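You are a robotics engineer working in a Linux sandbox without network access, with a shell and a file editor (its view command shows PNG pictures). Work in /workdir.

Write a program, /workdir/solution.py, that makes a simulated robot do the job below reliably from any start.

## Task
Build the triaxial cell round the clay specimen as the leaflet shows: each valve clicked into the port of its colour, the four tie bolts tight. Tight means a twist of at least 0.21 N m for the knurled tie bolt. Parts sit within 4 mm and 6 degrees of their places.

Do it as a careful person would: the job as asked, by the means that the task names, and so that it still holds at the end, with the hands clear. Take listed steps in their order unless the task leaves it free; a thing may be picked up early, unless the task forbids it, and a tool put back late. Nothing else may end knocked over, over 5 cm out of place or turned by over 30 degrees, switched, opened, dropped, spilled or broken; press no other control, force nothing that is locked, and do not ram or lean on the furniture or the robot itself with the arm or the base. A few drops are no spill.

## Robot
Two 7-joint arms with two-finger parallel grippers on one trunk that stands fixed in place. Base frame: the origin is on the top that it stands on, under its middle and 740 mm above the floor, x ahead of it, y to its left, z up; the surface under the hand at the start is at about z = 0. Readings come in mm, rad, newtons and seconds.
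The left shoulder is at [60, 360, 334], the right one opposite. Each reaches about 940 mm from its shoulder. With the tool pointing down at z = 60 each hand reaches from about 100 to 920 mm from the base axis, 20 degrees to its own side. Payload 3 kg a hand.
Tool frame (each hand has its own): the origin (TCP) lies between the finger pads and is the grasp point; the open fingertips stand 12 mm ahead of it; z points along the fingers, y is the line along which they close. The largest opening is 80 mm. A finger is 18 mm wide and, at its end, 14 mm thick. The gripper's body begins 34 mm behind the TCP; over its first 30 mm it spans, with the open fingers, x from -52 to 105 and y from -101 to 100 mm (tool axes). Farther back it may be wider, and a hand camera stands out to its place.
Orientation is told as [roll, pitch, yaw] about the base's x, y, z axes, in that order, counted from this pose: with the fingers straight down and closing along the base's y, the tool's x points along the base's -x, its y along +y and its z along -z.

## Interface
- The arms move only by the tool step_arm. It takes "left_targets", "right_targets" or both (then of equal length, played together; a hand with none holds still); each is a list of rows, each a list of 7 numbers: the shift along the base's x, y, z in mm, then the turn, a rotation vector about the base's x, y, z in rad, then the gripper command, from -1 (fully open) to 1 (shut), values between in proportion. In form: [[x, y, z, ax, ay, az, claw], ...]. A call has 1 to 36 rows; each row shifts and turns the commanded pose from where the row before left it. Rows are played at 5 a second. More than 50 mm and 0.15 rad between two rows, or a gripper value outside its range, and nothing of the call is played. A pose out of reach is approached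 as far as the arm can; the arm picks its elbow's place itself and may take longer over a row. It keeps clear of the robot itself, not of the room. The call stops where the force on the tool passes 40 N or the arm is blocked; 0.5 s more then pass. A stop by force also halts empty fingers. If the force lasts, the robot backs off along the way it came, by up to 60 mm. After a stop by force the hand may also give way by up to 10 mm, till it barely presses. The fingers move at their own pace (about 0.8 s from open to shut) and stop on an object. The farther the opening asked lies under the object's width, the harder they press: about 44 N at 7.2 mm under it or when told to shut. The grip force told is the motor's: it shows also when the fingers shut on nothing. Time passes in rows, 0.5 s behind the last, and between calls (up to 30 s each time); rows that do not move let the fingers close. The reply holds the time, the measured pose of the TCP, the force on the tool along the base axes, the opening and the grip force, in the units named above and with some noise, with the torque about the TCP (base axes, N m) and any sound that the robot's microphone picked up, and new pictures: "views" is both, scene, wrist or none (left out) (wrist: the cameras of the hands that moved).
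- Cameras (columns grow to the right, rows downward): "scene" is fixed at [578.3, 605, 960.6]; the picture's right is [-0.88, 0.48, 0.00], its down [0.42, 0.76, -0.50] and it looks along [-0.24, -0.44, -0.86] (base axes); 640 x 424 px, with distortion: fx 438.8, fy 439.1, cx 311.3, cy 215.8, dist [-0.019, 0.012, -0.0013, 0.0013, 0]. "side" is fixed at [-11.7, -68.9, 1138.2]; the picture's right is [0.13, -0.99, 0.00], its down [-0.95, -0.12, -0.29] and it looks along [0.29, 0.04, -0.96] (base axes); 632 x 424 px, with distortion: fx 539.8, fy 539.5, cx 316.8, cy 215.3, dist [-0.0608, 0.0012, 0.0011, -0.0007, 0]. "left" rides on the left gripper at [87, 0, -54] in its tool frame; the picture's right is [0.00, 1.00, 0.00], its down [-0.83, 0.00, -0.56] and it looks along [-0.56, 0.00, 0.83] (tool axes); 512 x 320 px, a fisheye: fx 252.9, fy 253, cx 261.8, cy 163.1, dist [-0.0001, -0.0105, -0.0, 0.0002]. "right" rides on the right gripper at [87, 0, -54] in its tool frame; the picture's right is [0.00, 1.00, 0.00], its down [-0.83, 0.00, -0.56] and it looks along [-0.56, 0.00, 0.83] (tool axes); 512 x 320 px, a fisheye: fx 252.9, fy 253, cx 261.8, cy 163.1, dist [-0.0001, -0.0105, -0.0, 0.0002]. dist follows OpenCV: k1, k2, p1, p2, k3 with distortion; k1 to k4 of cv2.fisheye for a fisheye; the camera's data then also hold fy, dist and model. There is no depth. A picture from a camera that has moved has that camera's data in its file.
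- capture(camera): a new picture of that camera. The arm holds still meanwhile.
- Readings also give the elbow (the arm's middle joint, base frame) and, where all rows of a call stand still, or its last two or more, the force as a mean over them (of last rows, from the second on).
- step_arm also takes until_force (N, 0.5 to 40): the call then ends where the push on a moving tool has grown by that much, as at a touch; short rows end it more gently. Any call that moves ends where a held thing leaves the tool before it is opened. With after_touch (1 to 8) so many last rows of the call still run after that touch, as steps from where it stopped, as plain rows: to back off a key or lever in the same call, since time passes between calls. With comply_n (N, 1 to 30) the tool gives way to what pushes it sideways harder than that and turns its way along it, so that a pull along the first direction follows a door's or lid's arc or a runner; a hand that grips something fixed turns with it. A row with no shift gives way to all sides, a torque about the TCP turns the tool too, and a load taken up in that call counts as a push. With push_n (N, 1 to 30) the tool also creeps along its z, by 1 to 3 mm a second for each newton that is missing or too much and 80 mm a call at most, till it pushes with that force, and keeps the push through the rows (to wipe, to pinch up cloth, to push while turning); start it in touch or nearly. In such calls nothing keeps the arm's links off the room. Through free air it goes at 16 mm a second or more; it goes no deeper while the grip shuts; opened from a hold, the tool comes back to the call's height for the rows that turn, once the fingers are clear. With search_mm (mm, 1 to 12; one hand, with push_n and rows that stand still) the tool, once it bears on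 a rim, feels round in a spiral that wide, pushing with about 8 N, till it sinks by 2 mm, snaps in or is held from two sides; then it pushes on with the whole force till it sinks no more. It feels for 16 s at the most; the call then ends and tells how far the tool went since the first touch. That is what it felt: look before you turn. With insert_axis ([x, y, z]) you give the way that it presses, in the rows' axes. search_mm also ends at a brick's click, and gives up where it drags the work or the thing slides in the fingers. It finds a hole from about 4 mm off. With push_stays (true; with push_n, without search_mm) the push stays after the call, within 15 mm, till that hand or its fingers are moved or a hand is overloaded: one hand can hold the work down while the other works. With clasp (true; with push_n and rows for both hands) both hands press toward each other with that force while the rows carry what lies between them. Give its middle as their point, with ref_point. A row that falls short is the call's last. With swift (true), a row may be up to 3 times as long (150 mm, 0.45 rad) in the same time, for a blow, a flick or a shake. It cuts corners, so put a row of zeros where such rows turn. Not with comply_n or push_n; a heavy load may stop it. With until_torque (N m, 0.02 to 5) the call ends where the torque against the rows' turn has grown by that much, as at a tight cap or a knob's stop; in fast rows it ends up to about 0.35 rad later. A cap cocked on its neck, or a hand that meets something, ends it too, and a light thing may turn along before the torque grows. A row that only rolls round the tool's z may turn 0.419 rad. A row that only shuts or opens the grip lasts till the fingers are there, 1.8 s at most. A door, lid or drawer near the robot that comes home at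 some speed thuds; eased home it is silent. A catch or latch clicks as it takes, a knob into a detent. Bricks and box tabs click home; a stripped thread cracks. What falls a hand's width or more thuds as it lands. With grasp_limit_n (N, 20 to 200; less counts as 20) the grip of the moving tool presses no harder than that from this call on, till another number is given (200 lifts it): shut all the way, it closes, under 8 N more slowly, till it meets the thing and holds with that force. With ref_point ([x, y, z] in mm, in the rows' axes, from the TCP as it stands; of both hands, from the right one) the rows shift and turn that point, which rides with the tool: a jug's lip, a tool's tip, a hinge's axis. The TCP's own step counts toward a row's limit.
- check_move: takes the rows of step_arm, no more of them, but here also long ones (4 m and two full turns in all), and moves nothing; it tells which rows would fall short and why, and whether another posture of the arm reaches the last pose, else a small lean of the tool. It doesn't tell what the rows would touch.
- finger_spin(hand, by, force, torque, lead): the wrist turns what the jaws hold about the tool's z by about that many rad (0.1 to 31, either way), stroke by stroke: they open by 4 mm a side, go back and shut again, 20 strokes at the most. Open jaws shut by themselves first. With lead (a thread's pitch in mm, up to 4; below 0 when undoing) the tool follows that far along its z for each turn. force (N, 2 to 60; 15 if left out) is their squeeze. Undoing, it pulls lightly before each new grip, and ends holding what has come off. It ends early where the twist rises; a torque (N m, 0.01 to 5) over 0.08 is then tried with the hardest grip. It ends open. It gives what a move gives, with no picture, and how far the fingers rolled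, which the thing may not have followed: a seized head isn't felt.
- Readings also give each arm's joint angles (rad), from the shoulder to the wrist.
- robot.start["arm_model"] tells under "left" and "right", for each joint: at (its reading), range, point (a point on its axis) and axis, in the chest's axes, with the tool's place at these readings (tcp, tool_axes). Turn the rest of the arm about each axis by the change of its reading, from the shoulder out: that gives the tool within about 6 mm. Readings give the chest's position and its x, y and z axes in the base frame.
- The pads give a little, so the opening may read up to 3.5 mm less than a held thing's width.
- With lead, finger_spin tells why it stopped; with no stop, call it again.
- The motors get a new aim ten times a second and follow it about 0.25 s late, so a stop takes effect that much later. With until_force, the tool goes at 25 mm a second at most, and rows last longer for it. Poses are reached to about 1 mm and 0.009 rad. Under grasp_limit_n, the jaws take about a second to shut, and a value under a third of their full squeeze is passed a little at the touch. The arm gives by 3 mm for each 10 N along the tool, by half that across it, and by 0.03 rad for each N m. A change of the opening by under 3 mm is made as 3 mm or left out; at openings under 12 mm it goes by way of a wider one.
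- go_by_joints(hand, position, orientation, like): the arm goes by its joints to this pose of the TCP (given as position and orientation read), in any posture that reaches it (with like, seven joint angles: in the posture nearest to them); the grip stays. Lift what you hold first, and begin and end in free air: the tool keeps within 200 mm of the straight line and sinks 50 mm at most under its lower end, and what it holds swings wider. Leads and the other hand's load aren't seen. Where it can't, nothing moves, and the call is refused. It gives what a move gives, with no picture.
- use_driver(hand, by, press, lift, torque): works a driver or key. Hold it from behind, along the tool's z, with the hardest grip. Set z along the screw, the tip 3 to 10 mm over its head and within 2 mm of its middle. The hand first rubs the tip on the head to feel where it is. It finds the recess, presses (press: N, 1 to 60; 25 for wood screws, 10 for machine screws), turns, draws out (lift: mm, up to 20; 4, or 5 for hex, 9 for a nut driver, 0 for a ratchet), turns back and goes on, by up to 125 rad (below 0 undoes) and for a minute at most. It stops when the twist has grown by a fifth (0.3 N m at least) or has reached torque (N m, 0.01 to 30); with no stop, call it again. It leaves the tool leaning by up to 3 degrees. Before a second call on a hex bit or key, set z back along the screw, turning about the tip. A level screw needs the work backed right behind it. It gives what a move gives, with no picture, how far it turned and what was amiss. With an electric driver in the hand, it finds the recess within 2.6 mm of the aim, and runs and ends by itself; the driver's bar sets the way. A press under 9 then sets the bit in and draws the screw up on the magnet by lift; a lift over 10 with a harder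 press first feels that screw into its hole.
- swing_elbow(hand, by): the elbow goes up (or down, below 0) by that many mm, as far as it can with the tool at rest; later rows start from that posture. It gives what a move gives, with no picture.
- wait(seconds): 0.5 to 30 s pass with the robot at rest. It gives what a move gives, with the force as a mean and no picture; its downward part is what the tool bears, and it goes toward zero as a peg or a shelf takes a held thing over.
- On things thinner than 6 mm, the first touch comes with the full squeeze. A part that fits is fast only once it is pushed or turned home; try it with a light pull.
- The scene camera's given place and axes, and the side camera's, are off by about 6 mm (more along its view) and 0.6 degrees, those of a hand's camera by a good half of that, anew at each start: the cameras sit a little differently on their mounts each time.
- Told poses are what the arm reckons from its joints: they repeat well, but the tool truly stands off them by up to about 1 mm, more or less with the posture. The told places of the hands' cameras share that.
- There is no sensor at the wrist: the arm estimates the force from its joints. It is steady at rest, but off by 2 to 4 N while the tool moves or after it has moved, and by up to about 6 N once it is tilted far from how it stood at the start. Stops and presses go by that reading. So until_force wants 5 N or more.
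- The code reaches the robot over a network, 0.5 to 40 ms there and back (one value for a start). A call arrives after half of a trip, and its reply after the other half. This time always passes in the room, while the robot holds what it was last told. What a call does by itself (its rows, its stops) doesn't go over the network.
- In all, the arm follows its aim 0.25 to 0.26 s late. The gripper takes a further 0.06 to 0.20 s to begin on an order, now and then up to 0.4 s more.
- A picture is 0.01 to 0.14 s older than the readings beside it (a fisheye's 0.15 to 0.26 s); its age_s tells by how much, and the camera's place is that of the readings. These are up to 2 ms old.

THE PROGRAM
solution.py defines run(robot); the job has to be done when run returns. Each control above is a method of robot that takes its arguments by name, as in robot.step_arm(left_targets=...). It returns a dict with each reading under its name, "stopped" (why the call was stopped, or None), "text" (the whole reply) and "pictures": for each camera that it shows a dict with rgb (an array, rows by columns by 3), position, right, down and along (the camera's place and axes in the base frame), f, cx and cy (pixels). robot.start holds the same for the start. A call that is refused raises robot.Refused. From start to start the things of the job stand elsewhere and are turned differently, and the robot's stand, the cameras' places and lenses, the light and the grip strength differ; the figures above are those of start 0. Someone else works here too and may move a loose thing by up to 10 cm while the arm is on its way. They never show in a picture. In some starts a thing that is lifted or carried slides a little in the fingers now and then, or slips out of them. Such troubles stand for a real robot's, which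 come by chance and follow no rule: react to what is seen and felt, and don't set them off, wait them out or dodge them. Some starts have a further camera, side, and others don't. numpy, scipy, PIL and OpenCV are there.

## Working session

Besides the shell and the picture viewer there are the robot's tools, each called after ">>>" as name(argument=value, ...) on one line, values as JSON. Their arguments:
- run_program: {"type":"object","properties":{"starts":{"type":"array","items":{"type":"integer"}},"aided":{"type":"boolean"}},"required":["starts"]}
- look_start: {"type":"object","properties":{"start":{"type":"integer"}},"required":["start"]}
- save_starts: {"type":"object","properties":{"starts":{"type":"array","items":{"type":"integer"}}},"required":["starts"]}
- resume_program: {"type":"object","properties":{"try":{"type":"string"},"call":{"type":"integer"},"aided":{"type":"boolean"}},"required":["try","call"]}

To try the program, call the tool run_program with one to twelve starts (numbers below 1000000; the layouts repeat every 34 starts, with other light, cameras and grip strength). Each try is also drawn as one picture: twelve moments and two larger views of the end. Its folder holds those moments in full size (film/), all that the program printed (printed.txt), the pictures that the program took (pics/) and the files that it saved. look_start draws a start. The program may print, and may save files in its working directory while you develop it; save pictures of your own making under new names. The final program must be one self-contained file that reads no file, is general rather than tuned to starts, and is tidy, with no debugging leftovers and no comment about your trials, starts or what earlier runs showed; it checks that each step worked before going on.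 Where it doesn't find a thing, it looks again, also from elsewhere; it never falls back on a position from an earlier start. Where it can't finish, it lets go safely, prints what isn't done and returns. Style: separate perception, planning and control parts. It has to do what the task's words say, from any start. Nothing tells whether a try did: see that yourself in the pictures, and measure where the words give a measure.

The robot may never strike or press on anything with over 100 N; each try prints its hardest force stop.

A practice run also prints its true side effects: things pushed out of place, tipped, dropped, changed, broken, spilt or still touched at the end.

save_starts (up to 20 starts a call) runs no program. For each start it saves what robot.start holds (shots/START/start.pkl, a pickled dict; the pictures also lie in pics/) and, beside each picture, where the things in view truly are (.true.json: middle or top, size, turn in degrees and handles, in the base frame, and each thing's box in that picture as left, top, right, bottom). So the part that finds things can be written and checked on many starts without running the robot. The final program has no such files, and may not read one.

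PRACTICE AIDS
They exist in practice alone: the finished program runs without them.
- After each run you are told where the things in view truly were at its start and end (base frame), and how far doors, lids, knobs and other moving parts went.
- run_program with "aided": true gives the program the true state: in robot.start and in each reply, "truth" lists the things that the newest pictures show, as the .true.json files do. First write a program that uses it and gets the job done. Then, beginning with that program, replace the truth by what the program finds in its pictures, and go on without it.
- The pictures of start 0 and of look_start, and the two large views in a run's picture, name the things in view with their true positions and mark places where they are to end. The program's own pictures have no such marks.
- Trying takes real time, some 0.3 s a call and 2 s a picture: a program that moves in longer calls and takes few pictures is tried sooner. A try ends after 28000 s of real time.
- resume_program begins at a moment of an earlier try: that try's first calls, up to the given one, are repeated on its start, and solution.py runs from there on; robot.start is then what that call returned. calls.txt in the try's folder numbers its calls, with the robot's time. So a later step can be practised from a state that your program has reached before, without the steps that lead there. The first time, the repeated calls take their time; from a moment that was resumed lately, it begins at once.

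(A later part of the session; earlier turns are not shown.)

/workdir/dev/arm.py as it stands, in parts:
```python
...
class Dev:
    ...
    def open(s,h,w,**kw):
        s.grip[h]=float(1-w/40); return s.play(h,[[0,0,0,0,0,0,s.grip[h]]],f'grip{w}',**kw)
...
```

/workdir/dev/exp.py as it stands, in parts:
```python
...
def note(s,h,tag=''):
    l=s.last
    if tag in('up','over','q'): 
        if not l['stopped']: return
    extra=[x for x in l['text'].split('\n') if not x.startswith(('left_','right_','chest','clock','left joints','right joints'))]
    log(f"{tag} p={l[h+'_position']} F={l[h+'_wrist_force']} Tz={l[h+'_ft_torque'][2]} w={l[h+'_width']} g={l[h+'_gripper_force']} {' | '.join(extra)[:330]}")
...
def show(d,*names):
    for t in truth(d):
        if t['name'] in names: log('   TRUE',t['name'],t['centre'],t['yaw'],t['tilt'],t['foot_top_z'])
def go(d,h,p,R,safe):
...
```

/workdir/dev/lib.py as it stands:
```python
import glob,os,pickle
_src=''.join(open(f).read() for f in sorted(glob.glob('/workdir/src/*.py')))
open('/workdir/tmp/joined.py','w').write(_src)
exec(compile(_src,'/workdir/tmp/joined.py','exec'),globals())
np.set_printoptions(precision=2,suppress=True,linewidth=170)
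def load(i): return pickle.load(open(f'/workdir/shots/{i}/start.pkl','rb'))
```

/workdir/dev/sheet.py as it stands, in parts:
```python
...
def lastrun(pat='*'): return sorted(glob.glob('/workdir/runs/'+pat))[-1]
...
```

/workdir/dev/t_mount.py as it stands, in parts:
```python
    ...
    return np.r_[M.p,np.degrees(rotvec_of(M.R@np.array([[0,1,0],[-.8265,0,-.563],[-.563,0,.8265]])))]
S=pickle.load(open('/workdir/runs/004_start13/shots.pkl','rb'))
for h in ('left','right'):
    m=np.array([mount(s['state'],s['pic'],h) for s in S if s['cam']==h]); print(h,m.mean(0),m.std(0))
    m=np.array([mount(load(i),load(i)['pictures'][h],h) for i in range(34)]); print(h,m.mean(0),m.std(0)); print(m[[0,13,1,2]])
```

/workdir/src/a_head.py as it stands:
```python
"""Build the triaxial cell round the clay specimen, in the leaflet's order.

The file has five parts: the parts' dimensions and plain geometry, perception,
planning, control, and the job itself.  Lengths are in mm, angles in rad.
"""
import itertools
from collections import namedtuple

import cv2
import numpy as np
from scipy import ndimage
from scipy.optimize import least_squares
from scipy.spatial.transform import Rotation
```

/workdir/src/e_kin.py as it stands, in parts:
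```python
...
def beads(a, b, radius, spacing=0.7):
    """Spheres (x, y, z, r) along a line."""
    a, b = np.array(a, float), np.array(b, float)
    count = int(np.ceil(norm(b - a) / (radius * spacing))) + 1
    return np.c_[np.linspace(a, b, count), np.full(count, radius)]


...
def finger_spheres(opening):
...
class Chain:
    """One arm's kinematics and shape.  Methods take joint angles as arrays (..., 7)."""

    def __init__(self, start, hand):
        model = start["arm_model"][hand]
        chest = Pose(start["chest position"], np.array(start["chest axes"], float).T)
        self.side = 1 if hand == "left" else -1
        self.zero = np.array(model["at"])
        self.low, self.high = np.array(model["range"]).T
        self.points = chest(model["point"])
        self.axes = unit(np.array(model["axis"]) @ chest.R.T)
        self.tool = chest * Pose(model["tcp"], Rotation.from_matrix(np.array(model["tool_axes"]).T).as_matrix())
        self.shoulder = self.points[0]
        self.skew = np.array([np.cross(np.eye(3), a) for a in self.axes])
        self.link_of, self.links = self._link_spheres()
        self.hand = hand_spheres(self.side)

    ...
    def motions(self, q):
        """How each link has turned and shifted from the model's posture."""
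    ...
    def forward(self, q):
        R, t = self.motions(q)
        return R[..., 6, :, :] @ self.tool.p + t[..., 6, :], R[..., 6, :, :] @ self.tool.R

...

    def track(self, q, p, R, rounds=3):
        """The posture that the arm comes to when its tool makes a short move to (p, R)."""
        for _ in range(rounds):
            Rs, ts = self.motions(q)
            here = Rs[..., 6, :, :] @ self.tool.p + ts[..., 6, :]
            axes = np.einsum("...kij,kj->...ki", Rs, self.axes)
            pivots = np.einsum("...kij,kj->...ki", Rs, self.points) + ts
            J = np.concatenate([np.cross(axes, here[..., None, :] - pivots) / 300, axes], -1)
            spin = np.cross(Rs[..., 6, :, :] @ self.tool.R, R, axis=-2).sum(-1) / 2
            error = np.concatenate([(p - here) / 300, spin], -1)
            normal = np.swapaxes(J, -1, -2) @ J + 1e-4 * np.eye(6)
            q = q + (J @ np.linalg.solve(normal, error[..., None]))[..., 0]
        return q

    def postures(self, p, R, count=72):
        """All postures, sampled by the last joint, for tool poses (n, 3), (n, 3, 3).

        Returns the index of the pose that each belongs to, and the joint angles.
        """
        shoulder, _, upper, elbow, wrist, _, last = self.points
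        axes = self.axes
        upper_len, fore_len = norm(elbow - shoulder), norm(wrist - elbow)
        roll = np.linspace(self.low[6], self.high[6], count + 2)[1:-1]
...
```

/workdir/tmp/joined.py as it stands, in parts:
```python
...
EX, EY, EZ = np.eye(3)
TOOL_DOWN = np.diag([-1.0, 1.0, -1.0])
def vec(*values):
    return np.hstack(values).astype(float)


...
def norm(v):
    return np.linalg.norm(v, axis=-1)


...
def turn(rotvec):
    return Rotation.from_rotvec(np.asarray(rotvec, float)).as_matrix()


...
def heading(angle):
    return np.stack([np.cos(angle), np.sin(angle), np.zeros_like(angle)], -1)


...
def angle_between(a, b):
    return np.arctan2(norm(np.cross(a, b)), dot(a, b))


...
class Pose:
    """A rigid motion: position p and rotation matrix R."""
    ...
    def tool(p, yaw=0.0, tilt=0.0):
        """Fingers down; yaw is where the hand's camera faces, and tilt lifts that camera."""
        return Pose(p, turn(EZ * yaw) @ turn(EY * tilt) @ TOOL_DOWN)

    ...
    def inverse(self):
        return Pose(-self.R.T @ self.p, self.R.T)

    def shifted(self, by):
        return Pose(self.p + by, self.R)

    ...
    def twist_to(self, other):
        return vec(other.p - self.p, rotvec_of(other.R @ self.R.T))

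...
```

```bash
cd /workdir; cat > src/c_parts.py <<'E'
class Solid(namedtuple("Solid", "pose half rounding")):
    """A box whose outline is grown by a rounding radius: a block or a cylinder."""

    @staticmethod
    def block(x, y, z):
        low, high = np.array([x, y, z], float).T
        return Solid(Pose((low + high) / 2), (high - low) / 2, 0.0)

    @staticmethod
    def cylinder(radius, bottom, top):
        return Solid(Pose([0, 0, (bottom + top) / 2]), vec(0, 0, (top - bottom) / 2), radius)

    def at(self, pose):
        return self._replace(pose=pose * self.pose)

    def distance(self, points):
        d = np.abs((points - self.pose.p) @ self.pose.R) - self.half
        x, y, z = d[..., 0], d[..., 1], d[..., 2]
        flat = np.hypot(np.maximum(x, 0), np.maximum(y, 0)) + np.minimum(np.maximum(x, y), 0) - self.rounding
        return np.hypot(np.maximum(flat, 0), np.maximum(z, 0)) + np.minimum(np.maximum(flat, z), 0)


# ============================================================================
# The parts.  Each has its origin in the middle of its underside and z upward.
# ============================================================================

COLOURS = ("red", "blue", "green", "yellow")
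DECK = 22.0
SPIGOT_TOP = 33.0
PEDESTAL_TOP = 44.0
PORTS = np.array([[x, -92.0, DECK] for x in (-57, -19, 19, 57)])
BOLT_HOLES = np.array([[x, y, 0.0] for x, y in ((-44, -44), (44, 44), (44, -44), (-44, 44))])
PLATE_FACE = 18.0

# Round parts as (radius, bottom, top) sections.
TURNED = {
    "valve": [(4, 0, 12), (8, 12, 32), (10, 32, 47)],
    "ring": [(46.5, 0, 5)],
    "stone": [(19, 0, 6.4)],
    "specimen": [(19, 0, 76)],
    "cap": [(19, 0, 21)],
    "chamber": [(46, 0, 140)],
    "bolt": [(4, 0, 167), (14, 167, 191)],
    "piston": [(6, 0, 115)],
    "anvil": [(13, 0, 22)],
}
SHAPES = {kind: [Solid.cylinder(*s) for s in sections] for kind, sections in TURNED.items()}
SHAPES.update({
    "base": [Solid.block((-75, 75), (-113, 63), (0, DECK)), Solid.cylinder(39, 0, SPIGOT_TOP),
             Solid.cylinder(19, 0, PEDESTAL_TOP)],
    "plate": [Solid.block((-57, 57), (-57, 57), (0, PLATE_FACE)), Solid.cylinder(16, 0, 46)],
    "tray": [Solid.block((-125, 125), (-50, 50), (0, 8))],
    "valve rack": [Solid.block((-90, 90), (-20, 20), (0, 30))],
    "bolt rack": [Solid.block((-125, 125), (-30, 30), (0, 50))],
    "leaflet": [Solid.block((0, 310), (-220, 220), (-250, 0)).at(Pose(R=turn(-EY * 0.96)))],
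})


def kind_of(name):
    """'valve red' is a valve and 'stone 2' a stone."""
    return name if name in SHAPES else name.split()[0]


E
cat > src/f_plan.py <<'E'
def load_spheres(name, held):
    """Spheres round a part that the tool holds at the pose held."""
    kind = kind_of(name)
    circle = heading(np.linspace(0, 2 * np.pi, 16, endpoint=False))
    if kind == "plate":
        parts = [beads([x, -46, 10], [x, 46, 10], 14, 1.3) for x in (-46, -15, 15, 46)]
    elif kind == "ring":
        parts = [np.c_[43 * circle + 2.5 * EZ, np.full(16, 4.5)]]
    elif kind == "chamber":
        parts = [beads([0, 0, 46], [0, 0, 94], 48), np.c_[38 * circle + 9 * EZ, np.full(16, 10)]]
    else:
        parts = []
        for radius, bottom, top in TURNED[kind]:
            if top - bottom >= 2 * radius:
                parts.append(beads([0, 0, bottom + radius], [0, 0, top - radius], radius * 1.2, 1.5))
            else:
                half = (top - bottom) / 2
                parts.append(np.c_[(radius - half) * circle[::2] + (bottom + half) * EZ, np.full(8, half + 1)])
    spheres = np.vstack(parts)
    return np.c_[held(spheres[:, :3]), spheres[:, 3]]


def robot_solids(chain):
    """The foot and column that an arm stands on."""
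    foot = Pose([*chain.shoulder[:2], 0])
    shapes = [Solid.cylinder(72, 0, 80), Solid.cylinder(60, 0, 300), Solid.block((-160, 15), (-95, 95), (0, 18)),
              Solid.block((-145, 15), (-72, 72), (0, 85)), Solid.block((-115, 10), (-60, 60), (0, 120))]
    return [s.at(foot) for s in shapes]


MAST = [Solid.cylinder(46, 0, 85), Solid.block((-118, 74), (-30, 30), (80, 110)),
        Solid.cylinder(21, 0, 1000).at(Pose([-4, 0, 100], turn(-EY * 0.212)))]


class Room:
    """Tells how near one arm comes to everything else.  Gaps are capped at FAR."""

    FAR = 60.0

    def __init__(self, chain, other, other_spheres, solids):
        self.chain = chain
        self.own = robot_solids(chain)
        self.solids = solids + MAST + robot_solids(other)
        self.other = other_spheres

    def gaps(self, centres, radii, solids):
        """Each sphere's distance from the solids."""
        gaps = np.full(centres.shape[:-1], self.FAR)
        radii = np.broadcast_to(radii, gaps.shape)
        for solid in solids:
            extent = np.abs(solid.pose.R) @ (solid.half + solid.rounding * vec(1, 1, 0)) + self.FAR
            near = centres[..., 2] - radii < solid.pose.p[2] + extent[2]
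            for k in (0, 1):
                near &= np.abs(centres[..., k] - solid.pose.p[k]) - radii < extent[k]
            if near.any():
                gaps[near] = np.minimum(gaps[near], solid.distance(centres[near]) - radii[near])
        return gaps

    def from_other_arm(self, centres, radii):
        gaps = np.full(centres.shape[:-1], self.FAR)
        radii = np.broadcast_to(radii, gaps.shape)
        where, size = self.other[:, :3], self.other[:, 3:]
        low, high = (where - size).min(0) - self.FAR, (where + size).max(0) + self.FAR
        near = ((centres + radii[..., None] > low) & (centres - radii[..., None] < high)).all(-1)
        if near.any():
            gaps[near] = (cdist(centres[near], where) - size.T).min(1) - radii[near]
        return gaps

    def tool_gaps(self, p, R, carried):
        """Gaps (..., n) of the carried spheres at tool poses, whatever the posture."""
        centres = carried[:, :3] @ np.swapaxes(R, -1, -2) + p[..., None, :]
        return self.gaps(centres, carried[:, 3], self.solids + self.own)

    def arm_gaps(self, q, carried):
        """Gaps (..., n) of the links' spheres, then of the carried ones."""
        chain = self.chain
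        centres = chain.spheres(q, carried)
        radii = vec(chain.links[:, 3], carried[:, 3])
        link = vec(chain.link_of, np.full(len(carried), 6))
        gaps = np.minimum(self.gaps(centres, radii, self.solids), self.from_other_arm(centres, radii))
        gaps[..., link == 0] = np.maximum(gaps[..., link == 0], self.FAR)
        outer, far = link >= 3, (link >= 4) & (radii > 12)
        gaps[..., outer] = np.minimum(gaps[..., outer], self.gaps(centres[..., outer, :], radii[outer], self.own))
        for k in np.flatnonzero(link <= 2):
            apart = norm(centres[..., far, :] - centres[..., k, None, :]) - radii[far] - radii[k]
            gaps[..., far] = np.minimum(gaps[..., far], apart + 10)
        lifted = np.flatnonzero(radii > 8)
        gaps[..., lifted] = np.minimum(gaps[..., lifted], centres[..., lifted, 2] - radii[lifted])
        return gaps, centres[..., 2] - radii


def ease(gaps, radii):
    """One figure for a set of gaps, in which fingers need less room than links.

    15 is comfortable and 3 is the least that will do.
    """
    return (gaps * np.interp(radii, [5, 12, 25, 45], [3.5, 1.5, 1.3, 0.6])).min(-1)


def crowding(clearance):
    return np.where(clearance < 3, np.inf, np.maximum(18 - clearance, 0) ** 2 / 25)


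def between(way, count):
    """Positions and rotations at count steps along each leg of a way of poses."""
    p, R = [way[0].p], [way[0].R]
    share = np.arange(1, count + 1)[:, None] / count
    for a, b in zip(way, way[1:]):
        twist = a.twist_to(b)
        p.extend(a.p + share * twist[:3])
        R.extend(turn(share * twist[3:]) @ a.R)
    return np.array(p), np.array(R)


# A way is a list of tool poses joined by straight moves.  It is entered at its last pose.
Option = namedtuple("Option", "cost way note")
Plan = namedtuple("Plan", "cost hand option entry inner")


def follow(room, q, p, R, carried):
    """Costs of running through the poses (n, steps) from postures q, and the last postures."""
    chain = room.chain
    radii = vec(chain.links[:, 3], carried[:, 3])
    cost, worst = np.zeros(len(q)), np.full(len(q), np.inf)
    q = q.copy()
    for k in range(p.shape[1]):
        live = np.flatnonzero(np.isfinite(cost))
        moved = chain.track(q[live], p[live, k], R[live, k])
        slack = chain.slack(moved)
        sound = (slack > 0.04) & (np.abs(moved - q[live]).max(-1) < 0.6) & (moved[:, 3] > 0.62)
        sound &= norm(chain.forward(moved)[0] - p[live, k]) < 1.5
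        q[live] = moved
        worst[live] = np.minimum(worst[live], ease(room.arm_gaps(moved, carried)[0], radii))
        strain = 25 * np.maximum(0.3 - slack, 0) ** 2 + 6 * np.maximum(1.0 - moved[:, 3], 0) ** 2
        cost[live] = np.where(sound & (worst[live] >= 3), np.maximum(cost[live], strain), np.inf)
    return cost + crowding(worst), q


def best_ways(room, hand, options, carried, now, steps=4, enough=3):
    """The cheapest options with postures for them, best first."""
    chain = room.chain
    if not options:
        return []
    p, R = map(np.array, zip(*(between(o.way, steps) for o in options)))
    own_cost = np.array([o.cost for o in options])
    bound = own_cost + crowding(ease(room.tool_gaps(p, R, carried), carried[:, 3]).min(-1))
    order = [k for k in np.argsort(bound, kind="stable") if np.isfinite(bound[k])]
    plans = []
    for first in range(0, len(order), 12):
        batch = np.array(order[first:first + 12])
        if len(plans) >= enough and plans[0].cost < bound[batch[0]] + 1.5:
            break
        which, inner = chain.postures(p[batch, 0], R[batch, 0])
        keep = chain.slack(inner) > 0.04
        which, inner = batch[which[keep]], inner[keep]
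        if not len(inner):
            continue
        cost, entry = follow(room, inner, p[which], R[which], carried)
        middle = (chain.low + chain.high) / 2
        cost += own_cost[which] + 0.25 * np.abs(entry - now).max(-1) + 0.1 * norm(entry - now)
        cost += 0.15 * ((inner - middle)[:, [0, 2, 4]] ** 2).sum(-1)
        for k in np.unique(which):
            best = min(np.flatnonzero(which == k), key=cost.__getitem__)
            if np.isfinite(cost[best]):
                plans.append(Plan(cost[best], hand, options[k], entry[best], inner[best]))
        plans.sort(key=lambda plan: plan.cost)
    return plans


def route(room, start, goal, carried, upright, rng):
    """Postures that lead from start to goal by straight joint moves, or None.

    The tool keeps well above the table where it can, and near upright if asked.
    """
    chain = room.chain
    ends = np.array([start, goal])
    end_gaps, end_heights = (np.min(v, -1) for v in room.arm_gaps(ends, carried))
    end_lean = angle_between(chain.forward(ends)[1][..., 2], -EZ).max()

    def free(q, margin, floor, lean):
        gaps, heights = room.arm_gaps(q, carried)
        away = np.abs(q[:, None] - ends).max(-1)
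        fits = gaps.min(-1) >= np.minimum(margin, (end_gaps - 2 + 50 * away).min(-1))
        fits &= heights.min(-1) >= np.minimum(floor, (end_heights - 8 + 120 * away).min(-1))
        return fits & (angle_between(chain.forward(q)[1][..., 2], -EZ) < end_lean + lean)

    def line(a, b):
        return np.linspace(a, b, int(np.abs(b - a).max() / 0.04) + 3)

    spots = chain.forward(ends)[0]
    for count, margin, floor, lean in ((60, 35, 160, 0.35), (200, 25, 120, 0.7), (400, 15, 60, 1.5)):
        lean = lean if upright else lean + 0.6
        if free(line(start, goal), margin, floor, lean).all():
            return [goal]
        mix = rng.uniform(-0.2, 1.2, (count, 1)).clip(0, 1)
        nodes = start + mix * (goal - start) + rng.normal(0, 1, (count, 7)) * rng.uniform(0.05, 0.5, (count, 1))
        raised = spots[0] + mix * (spots[1] - spots[0]) + rng.normal(0, 70, (count, 3)) * [1, 1, 0]
        raised[:, 2] += rng.uniform(0, 250, count)
        for share in (0.25, 0.5, 1.0):
            p, R = chain.forward(nodes[::2])
            level = turn(share * np.cross(R[..., 2], -EZ)) @ R
            nodes[::2] = chain.track(nodes[::2], p + share * (raised[::2] - p), level, 2)
        nodes = nodes[chain.slack(nodes) > 0.08]
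        nodes = np.vstack([ends, nodes[free(nodes, margin + 5, floor, lean)]])
        length = cdist(nodes, nodes) + 0.3
        checked = set()
        for _ in range(3 * count):
            total, before = dijkstra(length, directed=False, indices=1, return_predecessors=True)
            if not np.isfinite(total[0]):
                break
            path = [0]
            while path[-1] != 1:
                path.append(before[path[-1]])
            for edge in zip(path, path[1:]):
                if edge not in checked and not free(line(*nodes[list(edge)]), margin, floor, lean).all():
                    length[edge] = length[edge[::-1]] = 0
                    break
                checked.add(edge)
            else:
                return list(nodes[path[1:]])
    return None


def legs(chain, start, goal):
    """A straight joint move, cut into pieces in which the tool goes nearly straight."""
    p = chain.forward(np.linspace(start, goal, 9))[0]
    bulge = norm(p - np.linspace(p[0], p[-1], 9)).max()
    if bulge < 90 and p[:, 2].min() > min(p[0, 2], p[-1, 2]) - 25 and np.abs(goal - start)[:6].max() < 1.6:
        return [goal]
    middle = (start + goal) / 2
    return legs(chain, start, middle) + legs(chain, middle, goal)


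E
sed -i 's/^from scipy.spatial.transform import Rotation/from scipy.sparse.csgraph import dijkstra\nfrom scipy.spatial.distance import cdist\nfrom scipy.spatial.transform import Rotation/' src/a_head.py
python3 - <<'E'
s=open('/workdir/src/e_kin.py').read()
old=s[s.index('    def track('):s.index('    def postures(')]
new='''    def jacobian(self, q):
        """The tool's position and rotation, and (..., 7, 6) how each joint moves them."""
        Rs, ts = self.motions(q)
        p = Rs[..., 6, :, :] @ self.tool.p + ts[..., 6, :]
        axes = np.einsum("...kij,kj->...ki", Rs, self.axes)
        pivots = np.einsum("...kij,kj->...ki", Rs, self.points) + ts
        J = np.concatenate([np.cross(axes, p[..., None, :] - pivots) / self.LEVER, axes], -1)
        return p, Rs[..., 6, :, :] @ self.tool.R, J

    def track(self, q, p, R, rounds=3):
        """The posture that the arm comes to when its tool makes a short move to (p, R)."""
        for _ in range(rounds):
            here, axes, J = self.jacobian(q)
            error = np.concatenate([(p - here) / self.LEVER, np.cross(axes, R, axis=-2).sum(-1) / 2], -1)
            normal = np.swapaxes(J, -1, -2) @ J + 1e-4 * np.eye(6)
            q = q + (J @ np.linalg.solve(normal, error[..., None]))[..., 0]
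        return q

    def to_ask_for(self, q):
        """go_by_joints lets the elbow drift towards the joints' middles: ask for a little less."""
        swing = np.linalg.svd(self.jacobian(q)[2])[0][:, 6]
        asked = q - 0.06 * swing * (swing @ ((self.low + self.high) / 2 - q))
        return np.clip(asked, self.low + 0.01, self.high - 0.01)

'''
s=s.replace(old,new).replace('''as arrays (..., 7)."""
''','''as arrays (..., 7)."""

    LEVER = 300.0
''')
open('/workdir/src/e_kin.py','w').write(s)
E
cat > src/h_ctrl.py <<'E'
# ============================================================================
# Control
# ============================================================================

class Trouble(Exception):
    """A step did not go as planned; it can be tried again."""


class Arm:
    """One arm with its gripper and camera."""

    OPEN = 80.0

    def __init__(self, rig, hand):
        self.rig, self.robot, self.hand = rig, rig.robot, hand
        self.chain = Chain(rig.robot.start, hand)
        self.asked_opening = self.OPEN
        self.load = None
        self.held = None

    def reading(self, name):
        return np.array(self.rig.reply[f"{self.hand}_{name}"], float)

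    @property
    def q(self):
        return self.reading("joint angles")

    @property
    def pose(self):
        return Pose(self.reading("position"), Rotation.from_euler("xyz", self.reading("orientation")).as_matrix() @ TOOL_DOWN)

    @property
    def opening(self):
        return float(self.reading("width"))

    def carried(self, opening=None, load=True):
        """Spheres round all that rides with the tool."""
        parts = [self.chain.hand, finger_spheres(self.opening if opening is None else opening)]
        if load and self.load:
            parts.append(load_spheres(self.load, self.held))
        return np.vstack(parts)

    def call(self, control, **arguments):
        try:
            self.rig.reply = getattr(self.robot, control)(**arguments)
        except self.robot.Refused as refusal:
            raise Trouble(f"{control} was refused: {refusal}") from None
        return self.rig.reply

    def play(self, twists, **options):
        """Plays rows; returns why they were stopped, or None."""
        rows = [[*map(float, twist), 1 - 2 * self.asked_opening / self.OPEN] for twist in twists]
        for first in range(0, len(rows), 36):
            reply = self.call("step_arm", **{f"{self.hand}_targets": rows[first:first + 36]}, **options)
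            if reply["stopped"]:
                return reply["stopped"]
        return None

    def shift(self, twist, speed, **options):
        count = int(np.ceil(max(norm(twist[:3]) / (speed / 5), norm(twist[3:]) / 0.1, 1)))
        return self.play([twist / count] * count, **options)

    def glide(self, pose, speed=100.0, **options):
        """A straight move that is meant to meet nothing."""
        stopped = self.shift(self.pose.twist_to(pose), speed, **options)
        if stopped or norm(self.pose.p - pose.p) > 6:
            raise Trouble(f"the {self.hand} hand did not arrive: {stopped or 'out of reach'}")

    def settle(self, pose, within=0.5, lever=60.0, tries=3):
        """Trims the tool's pose, which a single move reaches to about 1 mm."""
        for _ in range(tries):
            twist = self.pose.twist_to(pose)
            if norm(twist[:3]) < within + 0.2 and norm(twist[3:5]) * lever < within:
                break
            self.glide(pose, 40)

    def feel(self, by, force=6.0, speed=10.0):
        """Moves until the tool is pushed back with that force; tells whether it was."""
        return self.shift(vec(by, 0, 0, 0), speed, until_force=force) is not None

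    def set_opening(self, opening, force=None):
        self.asked_opening = float(np.clip(opening, 0, self.OPEN))
        self.play([np.zeros(6)], **({} if force is None else {"grasp_limit_n": force}))

    def rest(self, seconds=0.5):
        self.call("wait", seconds=seconds)

    def go_to_posture(self, q):
        pose = self.chain.pose(q)
        reply = self.call("go_by_joints", hand=self.hand, position=pose.p.tolist(),
                          orientation=Rotation.from_matrix(pose.R @ TOOL_DOWN).as_euler("xyz").tolist(),
                          like=self.chain.to_ask_for(q).tolist())
        if reply["stopped"]:
            raise Trouble(f"the {self.hand} arm was stopped on its way: {reply['stopped']}")


class Rig:
    """Both arms, and what is known of the things around them."""

    def __init__(self, robot):
        self.robot, self.reply = robot, robot.start
        self.arms = {hand: Arm(self, hand) for hand in ("left", "right")}
        self.things = {}
        self.rng = np.random.default_rng(0)

    def other(self, arm):
        return self.arms["right" if arm.hand == "left" else "left"]

    def room(self, arm, without=(), other_q=None):
        other = self.other(arm)
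        carried = other.carried()
        centres = other.chain.spheres(other.q if other_q is None else other_q, carried)
        spheres = np.c_[centres, vec(other.chain.links[:, 3], carried[:, 3])]
        solids = [s.at(pose) for name, pose in self.things.items() if name not in without for s in SHAPES[kind_of(name)]]
        return Room(arm.chain, other.chain, spheres, solids)

    def travel(self, arm, goal):
        """Takes an arm to a posture through free air."""
        for _ in range(4):
            if np.abs(arm.q - goal).max() < 0.03:
                return
            path = route(self.room(arm), arm.q, goal, arm.carried(), arm.load is not None, self.rng)
            if path is None:
                raise Trouble(f"no way for the {arm.hand} arm")
            for leg in [leg for a, b in zip([arm.q] + path, path) for leg in legs(arm.chain, a, b)]:
                arm.go_to_posture(leg)
                if np.abs(arm.q - leg).max() > 0.15:
                    break
            else:
                return
        raise Trouble(f"the {arm.hand} arm does not take the planned posture")


E
cat > dev/exp2.py <<'E'
from lib import *
import time
LOG=open('log.txt','w')
def log(*a): print(*a,file=LOG,flush=True)
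SHOTS=[]
def extra(l): return ' | '.join(x for x in l['text'].split('\n') if not x.startswith(('left_','right_','chest','clock','left joints','right joints')))[:400]
def note(a,tag):
    l=a.rig.reply; h=a.hand
    log(f"{tag} p={l[h+'_position']} F={l[h+'_wrist_force']} Tz={l[h+'_ft_torque'][2]} w={l[h+'_width']} g={l[h+'_gripper_force']} {extra(l)}".replace('stopped in row','@').replace('the force on the tool changed by as much as was asked; the commanded pose now lies on the row\'s line, as far along as the tool got','touch'))
def shot(a,tag,cam=None):
    a.rest(); r=a.robot.capture(camera=cam or a.hand)
    SHOTS.append(dict(cam=cam or a.hand,tag=tag,pic=r['pictures'][cam or a.hand],truth=r.get('truth'),state={k:v for k,v in a.rig.reply.items() if k not in('pictures','text','arm_model','truth')})); return r
def show(a,*names):
    for t in shot(a,'truth','side')['truth']:
        if t['name'] in names: log('   TRUE',t['name'],t['centre'],t['yaw'],t['tilt'],t['foot_top_z'])
def save(): pickle.dump(SHOTS,open('shots.pkl','wb'))
_g=Arm.go_to_posture
def gp(s,q):
    _g(s,q); e=np.abs(s.q-q).max()
    if e>0.04 or extra(s.rig.reply): log('   gj err',np.round(s.q-q,2),extra(s.rig.reply))
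Arm.go_to_posture=gp
def reach(rig,a,p,yaws,up,without=(),opening=None,tilt=0):
    opts=[Option(0.01*i,[Pose.tool(p(y) if callable(p) else p,y,tilt),Pose.tool((p(y) if callable(p) else p)+EZ*up,y,tilt)],y) for i,y in enumerate(yaws)]
    t=time.time(); pl=best_ways(rig.room(a,without),a.hand,opts,a.carried(opening,False),a.q); t=time.time()-t
    P=pl[0]; rig.travel(a,P.entry); log(f'  plan {t:.1f}s cost {P.cost:.1f} yaw {np.degrees(P.option.note):.0f} q',P.inner)
    return P.option.way[0]
def park(rig,a):
    s=a.chain.side; reach(rig,a,vec(260,s*740,430),[s*1.0],10)
ALL=np.radians(np.arange(-180,180,15))
def world28(rig):
    F=lambda x,y,z=0,yaw=0: Pose.flat([x,y,z],np.radians(yaw))
    rig.things.update({'base':F(251.3,93.9,0,4),'stone 1':F(336,312,17),'stone 2':F(322,243,17),'ring':F(354,405,17),'specimen':F(410,130),'cap':F(446,53),'chamber':F(519,383),'plate':F(448,-67,0,-93),'anvil':F(540,-227),'piston':F(363,-325,6),
      **{f'bolt {k}':F(411+48.4*k,-338-13*k,6) for k in range(4)},'bolt rack':F(460,-351,0,-15),'tray':F(342,341,0,79),'leaflet':F(600,60,0,0)})
E
cat > solution.py <<'E'
import sys; sys.path.insert(0,'/workdir/dev')
from exp2 import *
def run(robot):
  try:
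    rig=Rig(robot); world28(rig); T=rig.things; L,R=rig.arms['left'],rig.arms['right']; A=T['base'].p
    park(rig,R); a=L
    def pick(a,name,p,yaws,w,force,up=60,without=()):
        a.set_opening(w); g=reach(rig,a,p,yaws,up,(name,'tray',*without),w); shot(a,name+' pre'); a.glide(g,50); a.settle(g); a.set_opening(0,force); note(a,name+' grip')
        a.load=name; a.held=a.pose.inverse()*T.pop(name); a.glide(g.shifted(EZ*up),50); note(a,'lifted')
    def over(a,z,yaws=ALL,up=40,xy=None,without=None):
        h=a.held; xy=A if xy is None else xy
        g=reach(rig,a,lambda y: vec(xy[:2],z)-Pose.tool([0,0,0],y).R@h.p,yaws,up,tuple(T) if without is None else without); g2=g.shifted(EZ*8); a.glide(g2,50); a.settle(g2); shot(a,a.load+' over'); return g
    def drop(a,w,up=50):
        T[a.load]=a.pose*a.held; a.load=None; a.set_opening(w); a.glide(a.pose.shifted(EZ*up),50)
    c=T['ring'].p
    pick(L,'ring',lambda y: vec(c[:2],30)-42.5*heading(np.array(y+np.pi/2)),np.radians([-11,169]),22,30)
    over(L,31); L.feel(-14*EZ,6,5); note(L,'ring down'); shot(L,'ring down'); drop(L,16); shot(L,'ring after'); show(L,'seal ring')
    for name,zg,zp,f,tn in (('stone 1',30,44,30,'porous stone'),('specimen',62,50.4,20,'clay specimen'),('stone 2',30,126.4,30,'porous stone'),('cap',16,132.8,30,'specimen top cap')):
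        pick(L,name,vec(T[name].p[:2],zg),ALL,55,f); over(L,zp); L.feel(-14*EZ,6,5); note(L,name+' down'); drop(L,55); show(L,tn)
    c=T['chamber'].p
    pick(L,'chamber',lambda y: vec(c[:2],134)-42.5*heading(np.array(y+np.pi/2)),ALL,20,200)
    over(L,27,up=150); L.feel(-16*EZ,6,5); note(L,'chamber down'); drop(L,16); shot(L,'chamber after'); show(L,'clear chamber','seal ring')
    park(rig,L)
    pick(R,'plate',vec(T['plate'].p[:2],35),np.radians([-93,-3,87,177]),50,200)
    over(R,161,np.radians([4,94,184,-86])); R.feel(-20*EZ,6,5); note(R,'plate down'); drop(R,50); shot(R,'plate after'); show(R,'top plate','clear chamber')
    log('calls before bolts',robot._n)
  finally: save()
E
```

```text
(no output)
```

>>> run_program(starts=[28], aided=true)

```text
start 28: the program crashed; ended at 57 s after 40 calls; force stops 0; side effects: wj stone0 is still touched; picture: runs/008_start28/film.png
truly, at the start (base frame, mm): cell base middle [253.0, 69.0, 22.0], turned 4.0 degrees; porous stone middle [336.0, 312.0, 20.0], turned -101.0 degrees; porous stone middle [322.0, 243.0, 20.0], turned -101.0 degrees; clay specimen middle [410.0, 130.0, 38.0], turned 143.0 degrees; specimen top cap middle [446.0, 53.0, 11.0], turned -131.0 degrees; seal ring middle [354.0, 405.0, 20.0], turned -101.0 degrees; clear chamber middle [519.0, 383.0, 70.0], turned 89.0 degrees; top plate middle [448.0, -67.0, 23.0], turned -93.0 degrees; loading piston middle [363.0, -325.0, 64.0], turned -105.0 degrees; piston anvil middle [540.0, -227.0, 11.0], turned -155.0 degrees; red valve middle [152.0, -191.0, 9.0], turned -177.0 degrees; blue valve middle [205.0, -203.0, 9.0], turned -11.0 degrees; green valve middle [491.0, -168.0, 9.0], turned -29.0 degrees; yellow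 valve middle [472.0, -237.0, 9.0], turned -16.0 degrees; knurled tie bolt middle [411.0, -338.0, 102.0], turned -105.0 degrees; knurled tie bolt middle [460.0, -351.0, 102.0], turned -105.0 degrees
truly, at the end (base frame, mm): cell base middle [253.0, 69.0, 22.0], turned 4.0 degrees; porous stone middle [335.0, 312.0, 80.0], turned -101.0 degrees; porous stone middle [322.0, 243.0, 20.0], turned -101.0 degrees; clay specimen middle [410.0, 130.0, 38.0], turned 143.0 degrees; specimen top cap middle [446.0, 53.0, 11.0], turned -131.0 degrees; seal ring middle [251.0, 93.0, 25.0], turned 74.0 degrees; clear chamber middle [519.0, 383.0, 70.0], turned 89.0 degrees; top plate middle [448.0, -67.0, 23.0], turned -93.0 degrees; loading piston middle [363.0, -325.0, 64.0], turned -105.0 degrees; piston anvil middle [540.0, -227.0, 11.0], turned -155.0 degrees; red valve middle [152.0, -191.0, 9.0], turned -177.0 degrees; blue valve middle [205.0, -203.0, 9.0], turned -11.0 degrees; green valve middle [491.0, -168.0, 9.0], turned -29.0 degrees; yellow valve middle [472.0, -237.0, 9.0], turned -16.0 degrees; knurled tie bolt middle [411.0, -338.0, 102.0], turned -105.0 degrees; knurled tie bolt middle [460.0, -351.0, 102.0], turned -105.0 degrees
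Traceback (most recent call last):
  File "solution.py", line 19, in run
    pick(L,name,vec(T[name].p[:2],zg),ALL,55,f); over(L,zp); L.feel(-14*EZ,6,5); note(L,name+' down'); drop(L,55); show(L,tn)
                                                 ~~~~^^^^^^
  File "solution.py", line 12, in over
    g=reach(rig,a,lambda y: vec(xy[:2],z)-Pose.tool([0,0,0],y).R@h.p,yaws,up,tuple(T) if without is None else without); g2=g.shifted(EZ*8); a.glide(g2,50); a.settle(g2); shot(a,a.load+' over'); return g
  File "/workdir/dev/exp2.py", line 25, in reach
    P=pl[0]; rig.travel(a,P.entry); log(f'  plan {t:.1f}s cost {P.cost:.1f} yaw {np.degrees(P.option.note):.0f} q',P.inner)
             ~~~~~~~~~~^^^^^^^^^^^
  File "/workdir/tmp/joined.py", line 708, in travel
    arm.go_to_posture(leg)
    ~~~~~~~~~~~~~~~~~^^^^^
  File "/workdir/dev/exp2.py", line 19, in gp
    _g(s,q); e=np.abs(s.q-q).max()
    ~~^^^^^
  File "/workdir/tmp/joined.py", line 672, in go_to_posture
    reply = self.call("go_by_joints", hand=self.hand, position=pose.p.tolist(),
  File "/workdir/tmp/joined.py", line 629, in call
    raise Trouble(f"{control} was refused: {refusal}") from None
lib.Trouble: go_by_joints was refused: it found no way there; nothing moved
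```

```bash
cd /workdir; d=$(ls -d runs/* | tail -1); cat $d/log.txt | cut -c1-250; tail -1 $d/calls.txt
```

```text
  plan 0.0s cost 0.3 yaw -57 q [-0.49 -0.48 -0.5   2.24 -0.23  1.34  0.12]
   gj err [-0.06  0.    0.06 -0.   -0.    0.    0.  ] 
  plan 0.0s cost 2.1 yaw 169 q [ 1.52  1.29 -1.24  2.79  1.79  1.19  1.68]
ring grip p=[361.8, 446.5, 29.4] F=[-1.7, -1.2, 1.2] Tz=0.21 w=6.8 g=29.1 
lifted p=[361.9, 446.8, 90.5] F=[-2.4, -2.3, -0.7] Tz=-0.17 w=6.8 g=29.1 
   gj err [ 0.02 -0.1  -0.   -0.01 -0.07  0.08  0.05] 
   gj err [ 0.14  0.   -0.13 -0.    0.03 -0.   -0.02] 
  plan 0.3s cost 1.3 yaw -15 q [ 1.    0.22  0.03  2.83 -0.06  0.1   0.82]
ring down p=[240.6, 53.2, 45.3] F=[-2.0, 0.3, -1.0] Tz=0.03 w=6.8 g=29.5 @ 10 (left hand): touch
   TRUE seal ring [251.0, 93.0, 25.0] 74.0 0 [22.0, 27.0]
   gj err [-0.01 -0.02  0.02  0.03 -0.09  0.02  0.11] 
  plan 0.4s cost 2.3 yaw -180 q [-0.11  0.41  0.47  2.6   2.32 -0.25  1.14]
stone 1 grip p=[336.2, 312.1, 29.6] F=[-2.6, -1.0, -0.4] Tz=0.1 w=36.2 g=30.0 
lifted p=[335.6, 312.1, 90.0] F=[-2.2, -2.8, -3.0] Tz=-0.07 w=36.0 g=30.2 
39 56.7 s step_arm
```

```bash
cd /workdir; cat > solution.py <<'E'
import sys; sys.path.insert(0,'/workdir/dev')
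from exp2 import *
import exp2
DATA=[]
def run(robot):
    rig=Rig(robot); world28(rig); T=rig.things; L,R=rig.arms['left'],rig.arms['right']
    T['valve rack']=Pose.flat([290,-130,0],1.57)
    def gp(s,q):
        q0=s.q; t=rig.reply['clock']
        try: exp2._g(s,q); ok=True
        except Trouble as e: ok=False; msg=str(e)
        DATA.append(dict(h=s.hand,q0=q0,q=q,got=s.q,ok=ok,dt=rig.reply['clock']-t,oq=rig.other(s).q))
        if not ok:
            log('refused',msg[-40:],q0,q); raise Trouble(msg)
    Arm.go_to_posture=gp
    rng=np.random.default_rng(1)
    try:
      for a in (L,R):
        park(rig,rig.other(a))
        for i in range(45):
            p=vec(rng.uniform(30,480),a.chain.side*rng.uniform(-250,600),rng.uniform(70,200))
            try: reach(rig,a,p,rng.uniform(-3.14,3.14,2),40,tilt=rng.choice([0,0,-0.3]))
            except IndexError: pass
            except Trouble as e: log('T',e)
    finally: pickle.dump(DATA,open('legs.pkl','wb'))
E
cat > dev/t_legs.py <<'E'
from lib import *
from sheet import lastrun
import sys
D=pickle.load(open(lastrun(sys.argv[1]+'*')+'/legs.pkl','rb')); s=load(28)
C={h:Chain(s,h) for h in ('left','right')}
rows=[]
for d in D:
    c=C[d['h']]; o=C['left' if d['h']=='right' else 'right']; car=np.vstack([c.hand,finger_spheres(80)])
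    sp=np.c_[o.spheres(d['oq'],car),vec(o.links[:,3],car[:,3])]
    room=Room(c,o,sp,[]); q=np.linspace(d['q0'],d['q'],40); g,hh=room.arm_gaps(q,car)
    p=c.forward(q)[0]
    rows.append((d['ok'],g.min(),g[0].min(),g[-1].min(),g.min(0).argmin(),hh.min(),c.slack(d['q0']),c.slack(d['q']),np.abs(d['q']-d['q0']).max(),np.abs(d['got']-d['q']).max(),d['dt'],p[:,2].min()-min(p[0,2],p[-1,2]),norm(p-np.linspace(p[0],p[-1],40)).max(),*p[-1]))
r=np.array(rows); print(len(r),'ok gmin g0 g1 which hmin slack0 slack1 dq err dt sink bulge p')
np.set_printoptions(precision=2,suppress=True,linewidth=200)
print(r[r[:,0]==0]); ok=r[r[:,0]==1]; print('ok, tightest'); print(ok[np.argsort(ok[:,1])[:6]]); print('largest err'); print(ok[np.argsort(-ok[:,9])[:8]]); print(np.percentile(ok[:,9],[50,75,90]))
E
```

```text
(no output)
```

>>> run_program(starts=[28])

```text
start 28: the program ran to its end; ended at 357 s after 167 calls; force stops 0; side effects: none; picture: runs/009_start28/film.png
truly, at the start (base frame, mm): cell base middle [253.0, 69.0, 22.0], turned 4.0 degrees; porous stone middle [336.0, 312.0, 20.0], turned -101.0 degrees; porous stone middle [322.0, 243.0, 20.0], turned -101.0 degrees; clay specimen middle [410.0, 130.0, 38.0], turned 143.0 degrees; specimen top cap middle [446.0, 53.0, 11.0], turned -131.0 degrees; seal ring middle [354.0, 405.0, 20.0], turned -101.0 degrees; clear chamber middle [519.0, 383.0, 70.0], turned 89.0 degrees; top plate middle [448.0, -67.0, 23.0], turned -93.0 degrees; loading piston middle [363.0, -325.0, 64.0], turned -105.0 degrees; piston anvil middle [540.0, -227.0, 11.0], turned -155.0 degrees; red valve middle [152.0, -191.0, 9.0], turned -177.0 degrees; blue valve middle [205.0, -203.0, 9.0], turned -11.0 degrees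; green valve middle [491.0, -168.0, 9.0], turned -29.0 degrees; yellow valve middle [472.0, -237.0, 9.0], turned -16.0 degrees; knurled tie bolt middle [411.0, -338.0, 102.0], turned -105.0 degrees; knurled tie bolt middle [460.0, -351.0, 102.0], turned -105.0 degrees
truly, at the end (base frame, mm): cell base middle [253.0, 69.0, 22.0], turned 4.0 degrees; porous stone middle [336.0, 312.0, 20.0], turned -101.0 degrees; porous stone middle [322.0, 243.0, 20.0], turned -101.0 degrees; clay specimen middle [410.0, 130.0, 38.0], turned 143.0 degrees; specimen top cap middle [446.0, 53.0, 11.0], turned -131.0 degrees; seal ring middle [354.0, 405.0, 20.0], turned -101.0 degrees; clear chamber middle [519.0, 383.0, 70.0], turned 89.0 degrees; top plate middle [448.0, -67.0, 23.0], turned -93.0 degrees; loading piston middle [363.0, -325.0, 64.0], turned -105.0 degrees; piston anvil middle [540.0, -227.0, 11.0], turned -155.0 degrees; red valve middle [152.0, -191.0, 9.0], turned -177.0 degrees; blue valve middle [205.0, -203.0, 9.0], turned -11.0 degrees; green valve middle [491.0, -168.0, 9.0], turned -29.0 degrees; yellow valve middle [472.0, -237.0, 9.0], turned -16.0 degrees; knurled tie bolt middle [411.0, -338.0, 102.0], turned -105.0 degrees; knurled tie bolt middle [460.0, -351.0, 102.0], turned -105.0 degrees
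```

```bash
cd /workdir/dev; python3 t_legs.py 009; grep -E "^T|refused" ../runs/009*/log.txt | cut -c1-200 | head -20
```

```text
167 ok gmin g0 g1 which hmin slack0 slack1 dq err dt sink bulge p
[[  0.    14.24  60.    14.24  48.    94.12   0.13   0.11   0.57   0.57   0.    -0.37  33.4  124.18 519.25 112.19]]
ok, tightest
[[   1.      8.94   59.16    8.94   95.    152.45    0.27    0.25    0.81    0.02    1.8     0.      9.42  101.05   15.24  164.65]
 [   1.      9.34    9.34   60.     95.    152.3     0.25    0.33    0.96    0.01    2.5     0.     17.71  321.34   29.27  253.82]
 [   1.     16.13   16.13   36.89  114.    124.71    0.82    0.45    0.67    0.01    2.4     0.      7.53   59.52   49.36  217.73]
 [   1.     16.41   38.     16.41  112.    121.36    0.61    0.82    0.46    0.03    1.5    -2.33    9.37   47.34  172.04  137.3 ]
 [   1.     33.36   33.36   60.    110.    122.34    0.06    0.44    1.09    0.06    2.7     0.     48.79  502.65  225.85  204.32]
 [   1.     33.98   33.98   60.    126.    137.88    0.12    0.79    1.44    0.01    3.5     0.     59.27  479.26 -266.79  326.62]]
largest err
[[   1.     60.     60.     60.      0.    198.39    0.6     0.59    0.17    0.17    1.      0.      0.03  273.51   68.81  211.22]
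 [   1.     60.     60.     60.      0.    198.39    0.6     0.59    0.17    0.17    1.      0.      0.03  273.51   68.81  211.22]
 [   1.     60.     60.     60.      0.    198.39    0.6     0.59    0.17    0.17    1.      0.      0.03  273.51   68.81  211.22]
 [   1.     60.     60.     60.      0.    199.02    0.77    0.59    1.78    0.17    3.      0.      0.37  273.51   68.81  211.22]
 [   1.     60.     60.     60.      0.    273.8     0.99    0.92    0.78    0.13    2.5     0.     60.59  614.81 -292.13  309.14]
 [   1.     60.     60.     60.      0.     99.6     0.26    0.33    1.66    0.1     2.9     0.     47.21  410.26  547.94  112.94]
 [   1.     60.     60.     60.      0.    182.42    0.6     0.47    2.19    0.09    3.7     0.      4.93  356.59  -29.84  197.27]
 [   1.     37.93   60.     37.93   25.    124.7     0.36    0.09    0.88    0.08    2.      0.     10.97  193.37 -500.24  136.97]]
[0.02 0.03 0.06]
refused ed: it found no way there; nothing moved [ 0.03 -0.38 -0.51  2.91  2.2   0.08 -1.1 ] [ 0.   -0.2  -0.98  2.93  2.66 -0.36 -0.53]
T go_by_joints was refused: it found no way there; nothing moved
T the right arm does not take the planned posture
```

```bash
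cd /workdir/dev; cat > t_l2.py <<'E'
from lib import *
from sheet import lastrun
D=pickle.load(open(lastrun('009*')+'/legs.pkl','rb')); s=load(28)
C={h:Chain(s,h) for h in ('left','right')}
for d in D:
    if np.abs(d['got']-d['q']).max()>0.085 and d['ok']:
        c=C[d['h']]; J=c.jacobian(d['q'])[2]; U,S,_=np.linalg.svd(J); n=U[:,6]
        print(d['h'],d['q'],d['got']-d['q'],'pull',round(n@((c.low+c.high)/2-d['q']),2),'got',round(n@(d['got']-c.to_ask_for(d['q'])),2),'smin',round(S[-1],2))
X=[]
for d in D:
    if d['ok']:
        c=C[d['h']]; J=c.jacobian(d['q'])[2]; U,S,_=np.linalg.svd(J); n=U[:,6]; a=c.to_ask_for(d['q'])
        pull=n@((c.low+c.high)/2-d['q'])
        if abs(pull)>0.7: X.append(n@(d['got']-a)/pull)
print(np.sort(X).round(3).tolist())
print([ (round(d['q'][5],2),d['ok']) for d in D if d['q'][5]<0.1])
E
python3 t_l2.py
```

```text
left [-0.47  0.04 -0.04  2.71  0.75  0.44 -2.07] [-0.1  0.   0.1  0.  -0.  -0.   0. ] pull -0.25 got 0.13 smin 0.26
right [-0.02  0.03  0.2   2.12 -0.32  0.95 -1.21] [ 0.13 -0.   -0.13  0.    0.   -0.    0.  ] pull -0.15 got -0.19 smin 0.47
right [ 0.73 -0.03  0.38  2.44  0.01  0.72 -1.49] [-0.17  0.    0.17 -0.    0.01  0.   -0.01] pull 0.23 got 0.25 smin 0.41
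right [ 0.73 -0.03  0.38  2.44  0.01  0.72 -1.49] [-0.17  0.    0.17 -0.    0.01  0.   -0.  ] pull 0.23 got 0.25 smin 0.41
right [ 0.73 -0.03  0.38  2.44  0.01  0.72 -1.49] [-0.17  0.    0.17 -0.    0.01  0.   -0.  ] pull 0.23 got 0.25 smin 0.41
right [ 0.73 -0.03  0.38  2.44  0.01  0.72 -1.49] [-0.17  0.    0.17 -0.    0.01  0.   -0.  ] pull 0.23 got 0.25 smin 0.41
right [ 0.44 -0.1   0.42  2.57 -0.04  0.65  0.69] [-0.08 -0.    0.09 -0.    0.02  0.   -0.01] pull 0.14 got 0.13 smin 0.38
[-0.036, -0.023, -0.023, -0.019, -0.017, -0.016, -0.012, -0.01, -0.01, 0.002, 0.006, 0.017, 0.018, 0.023, 0.027, 0.027, 0.038, 0.038, 0.04, 0.046, 0.046, 0.046, 0.048, 0.048, 0.05, 0.051, 0.051, 0.052, 0.055, 0.055, 0.056, 0.059, 0.059, 0.059, 0.06, 0.06, 0.064, 0.064, 0.065, 0.066, 0.07, 0.071, 0.073, 0.074, 0.075, 0.076, 0.076, 0.077, 0.078, 0.078, 0.08, 0.082, 0.082, 0.083, 0.083, 0.083, 0.083, 0.083, 0.087, 0.087, 0.088, 0.092, 0.093, 0.094, 0.096, 0.098, 0.112, 0.126]
[(np.float64(-0.08), True), (np.float64(-0.46), True), (np.float64(-0.48), True), (np.float64(-0.18), True), (np.float64(0.04), True), (np.float64(-0.29), True), (np.float64(-0.13), True), (np.float64(0.06), True), (np.float64(-0.34), True), (np.float64(-0.39), True), (np.float64(-0.44), True), (np.float64(0.03), True), (np.float64(0.08), True), (np.float64(-0.36), False), (np.float64(0.03), True), (np.float64(-0.37), True), (np.float64(-0.46), True), (np.float64(-0.32), True), (np.float64(-0.11), True), (np.float64(-0.34), True), (np.float64(-0.34), True), (np.float64(-0.0), True), (np.float64(-0.07), True), (np.float64(-0.42), True), (np.float64(-0.5), True), (np.float64(-0.36), True), (np.float64(-0.11), True), (np.float64(-0.51), True), (np.float64(-0.26), True), (np.float64(-0.22), True), (np.float64(-0.48), True)]
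```

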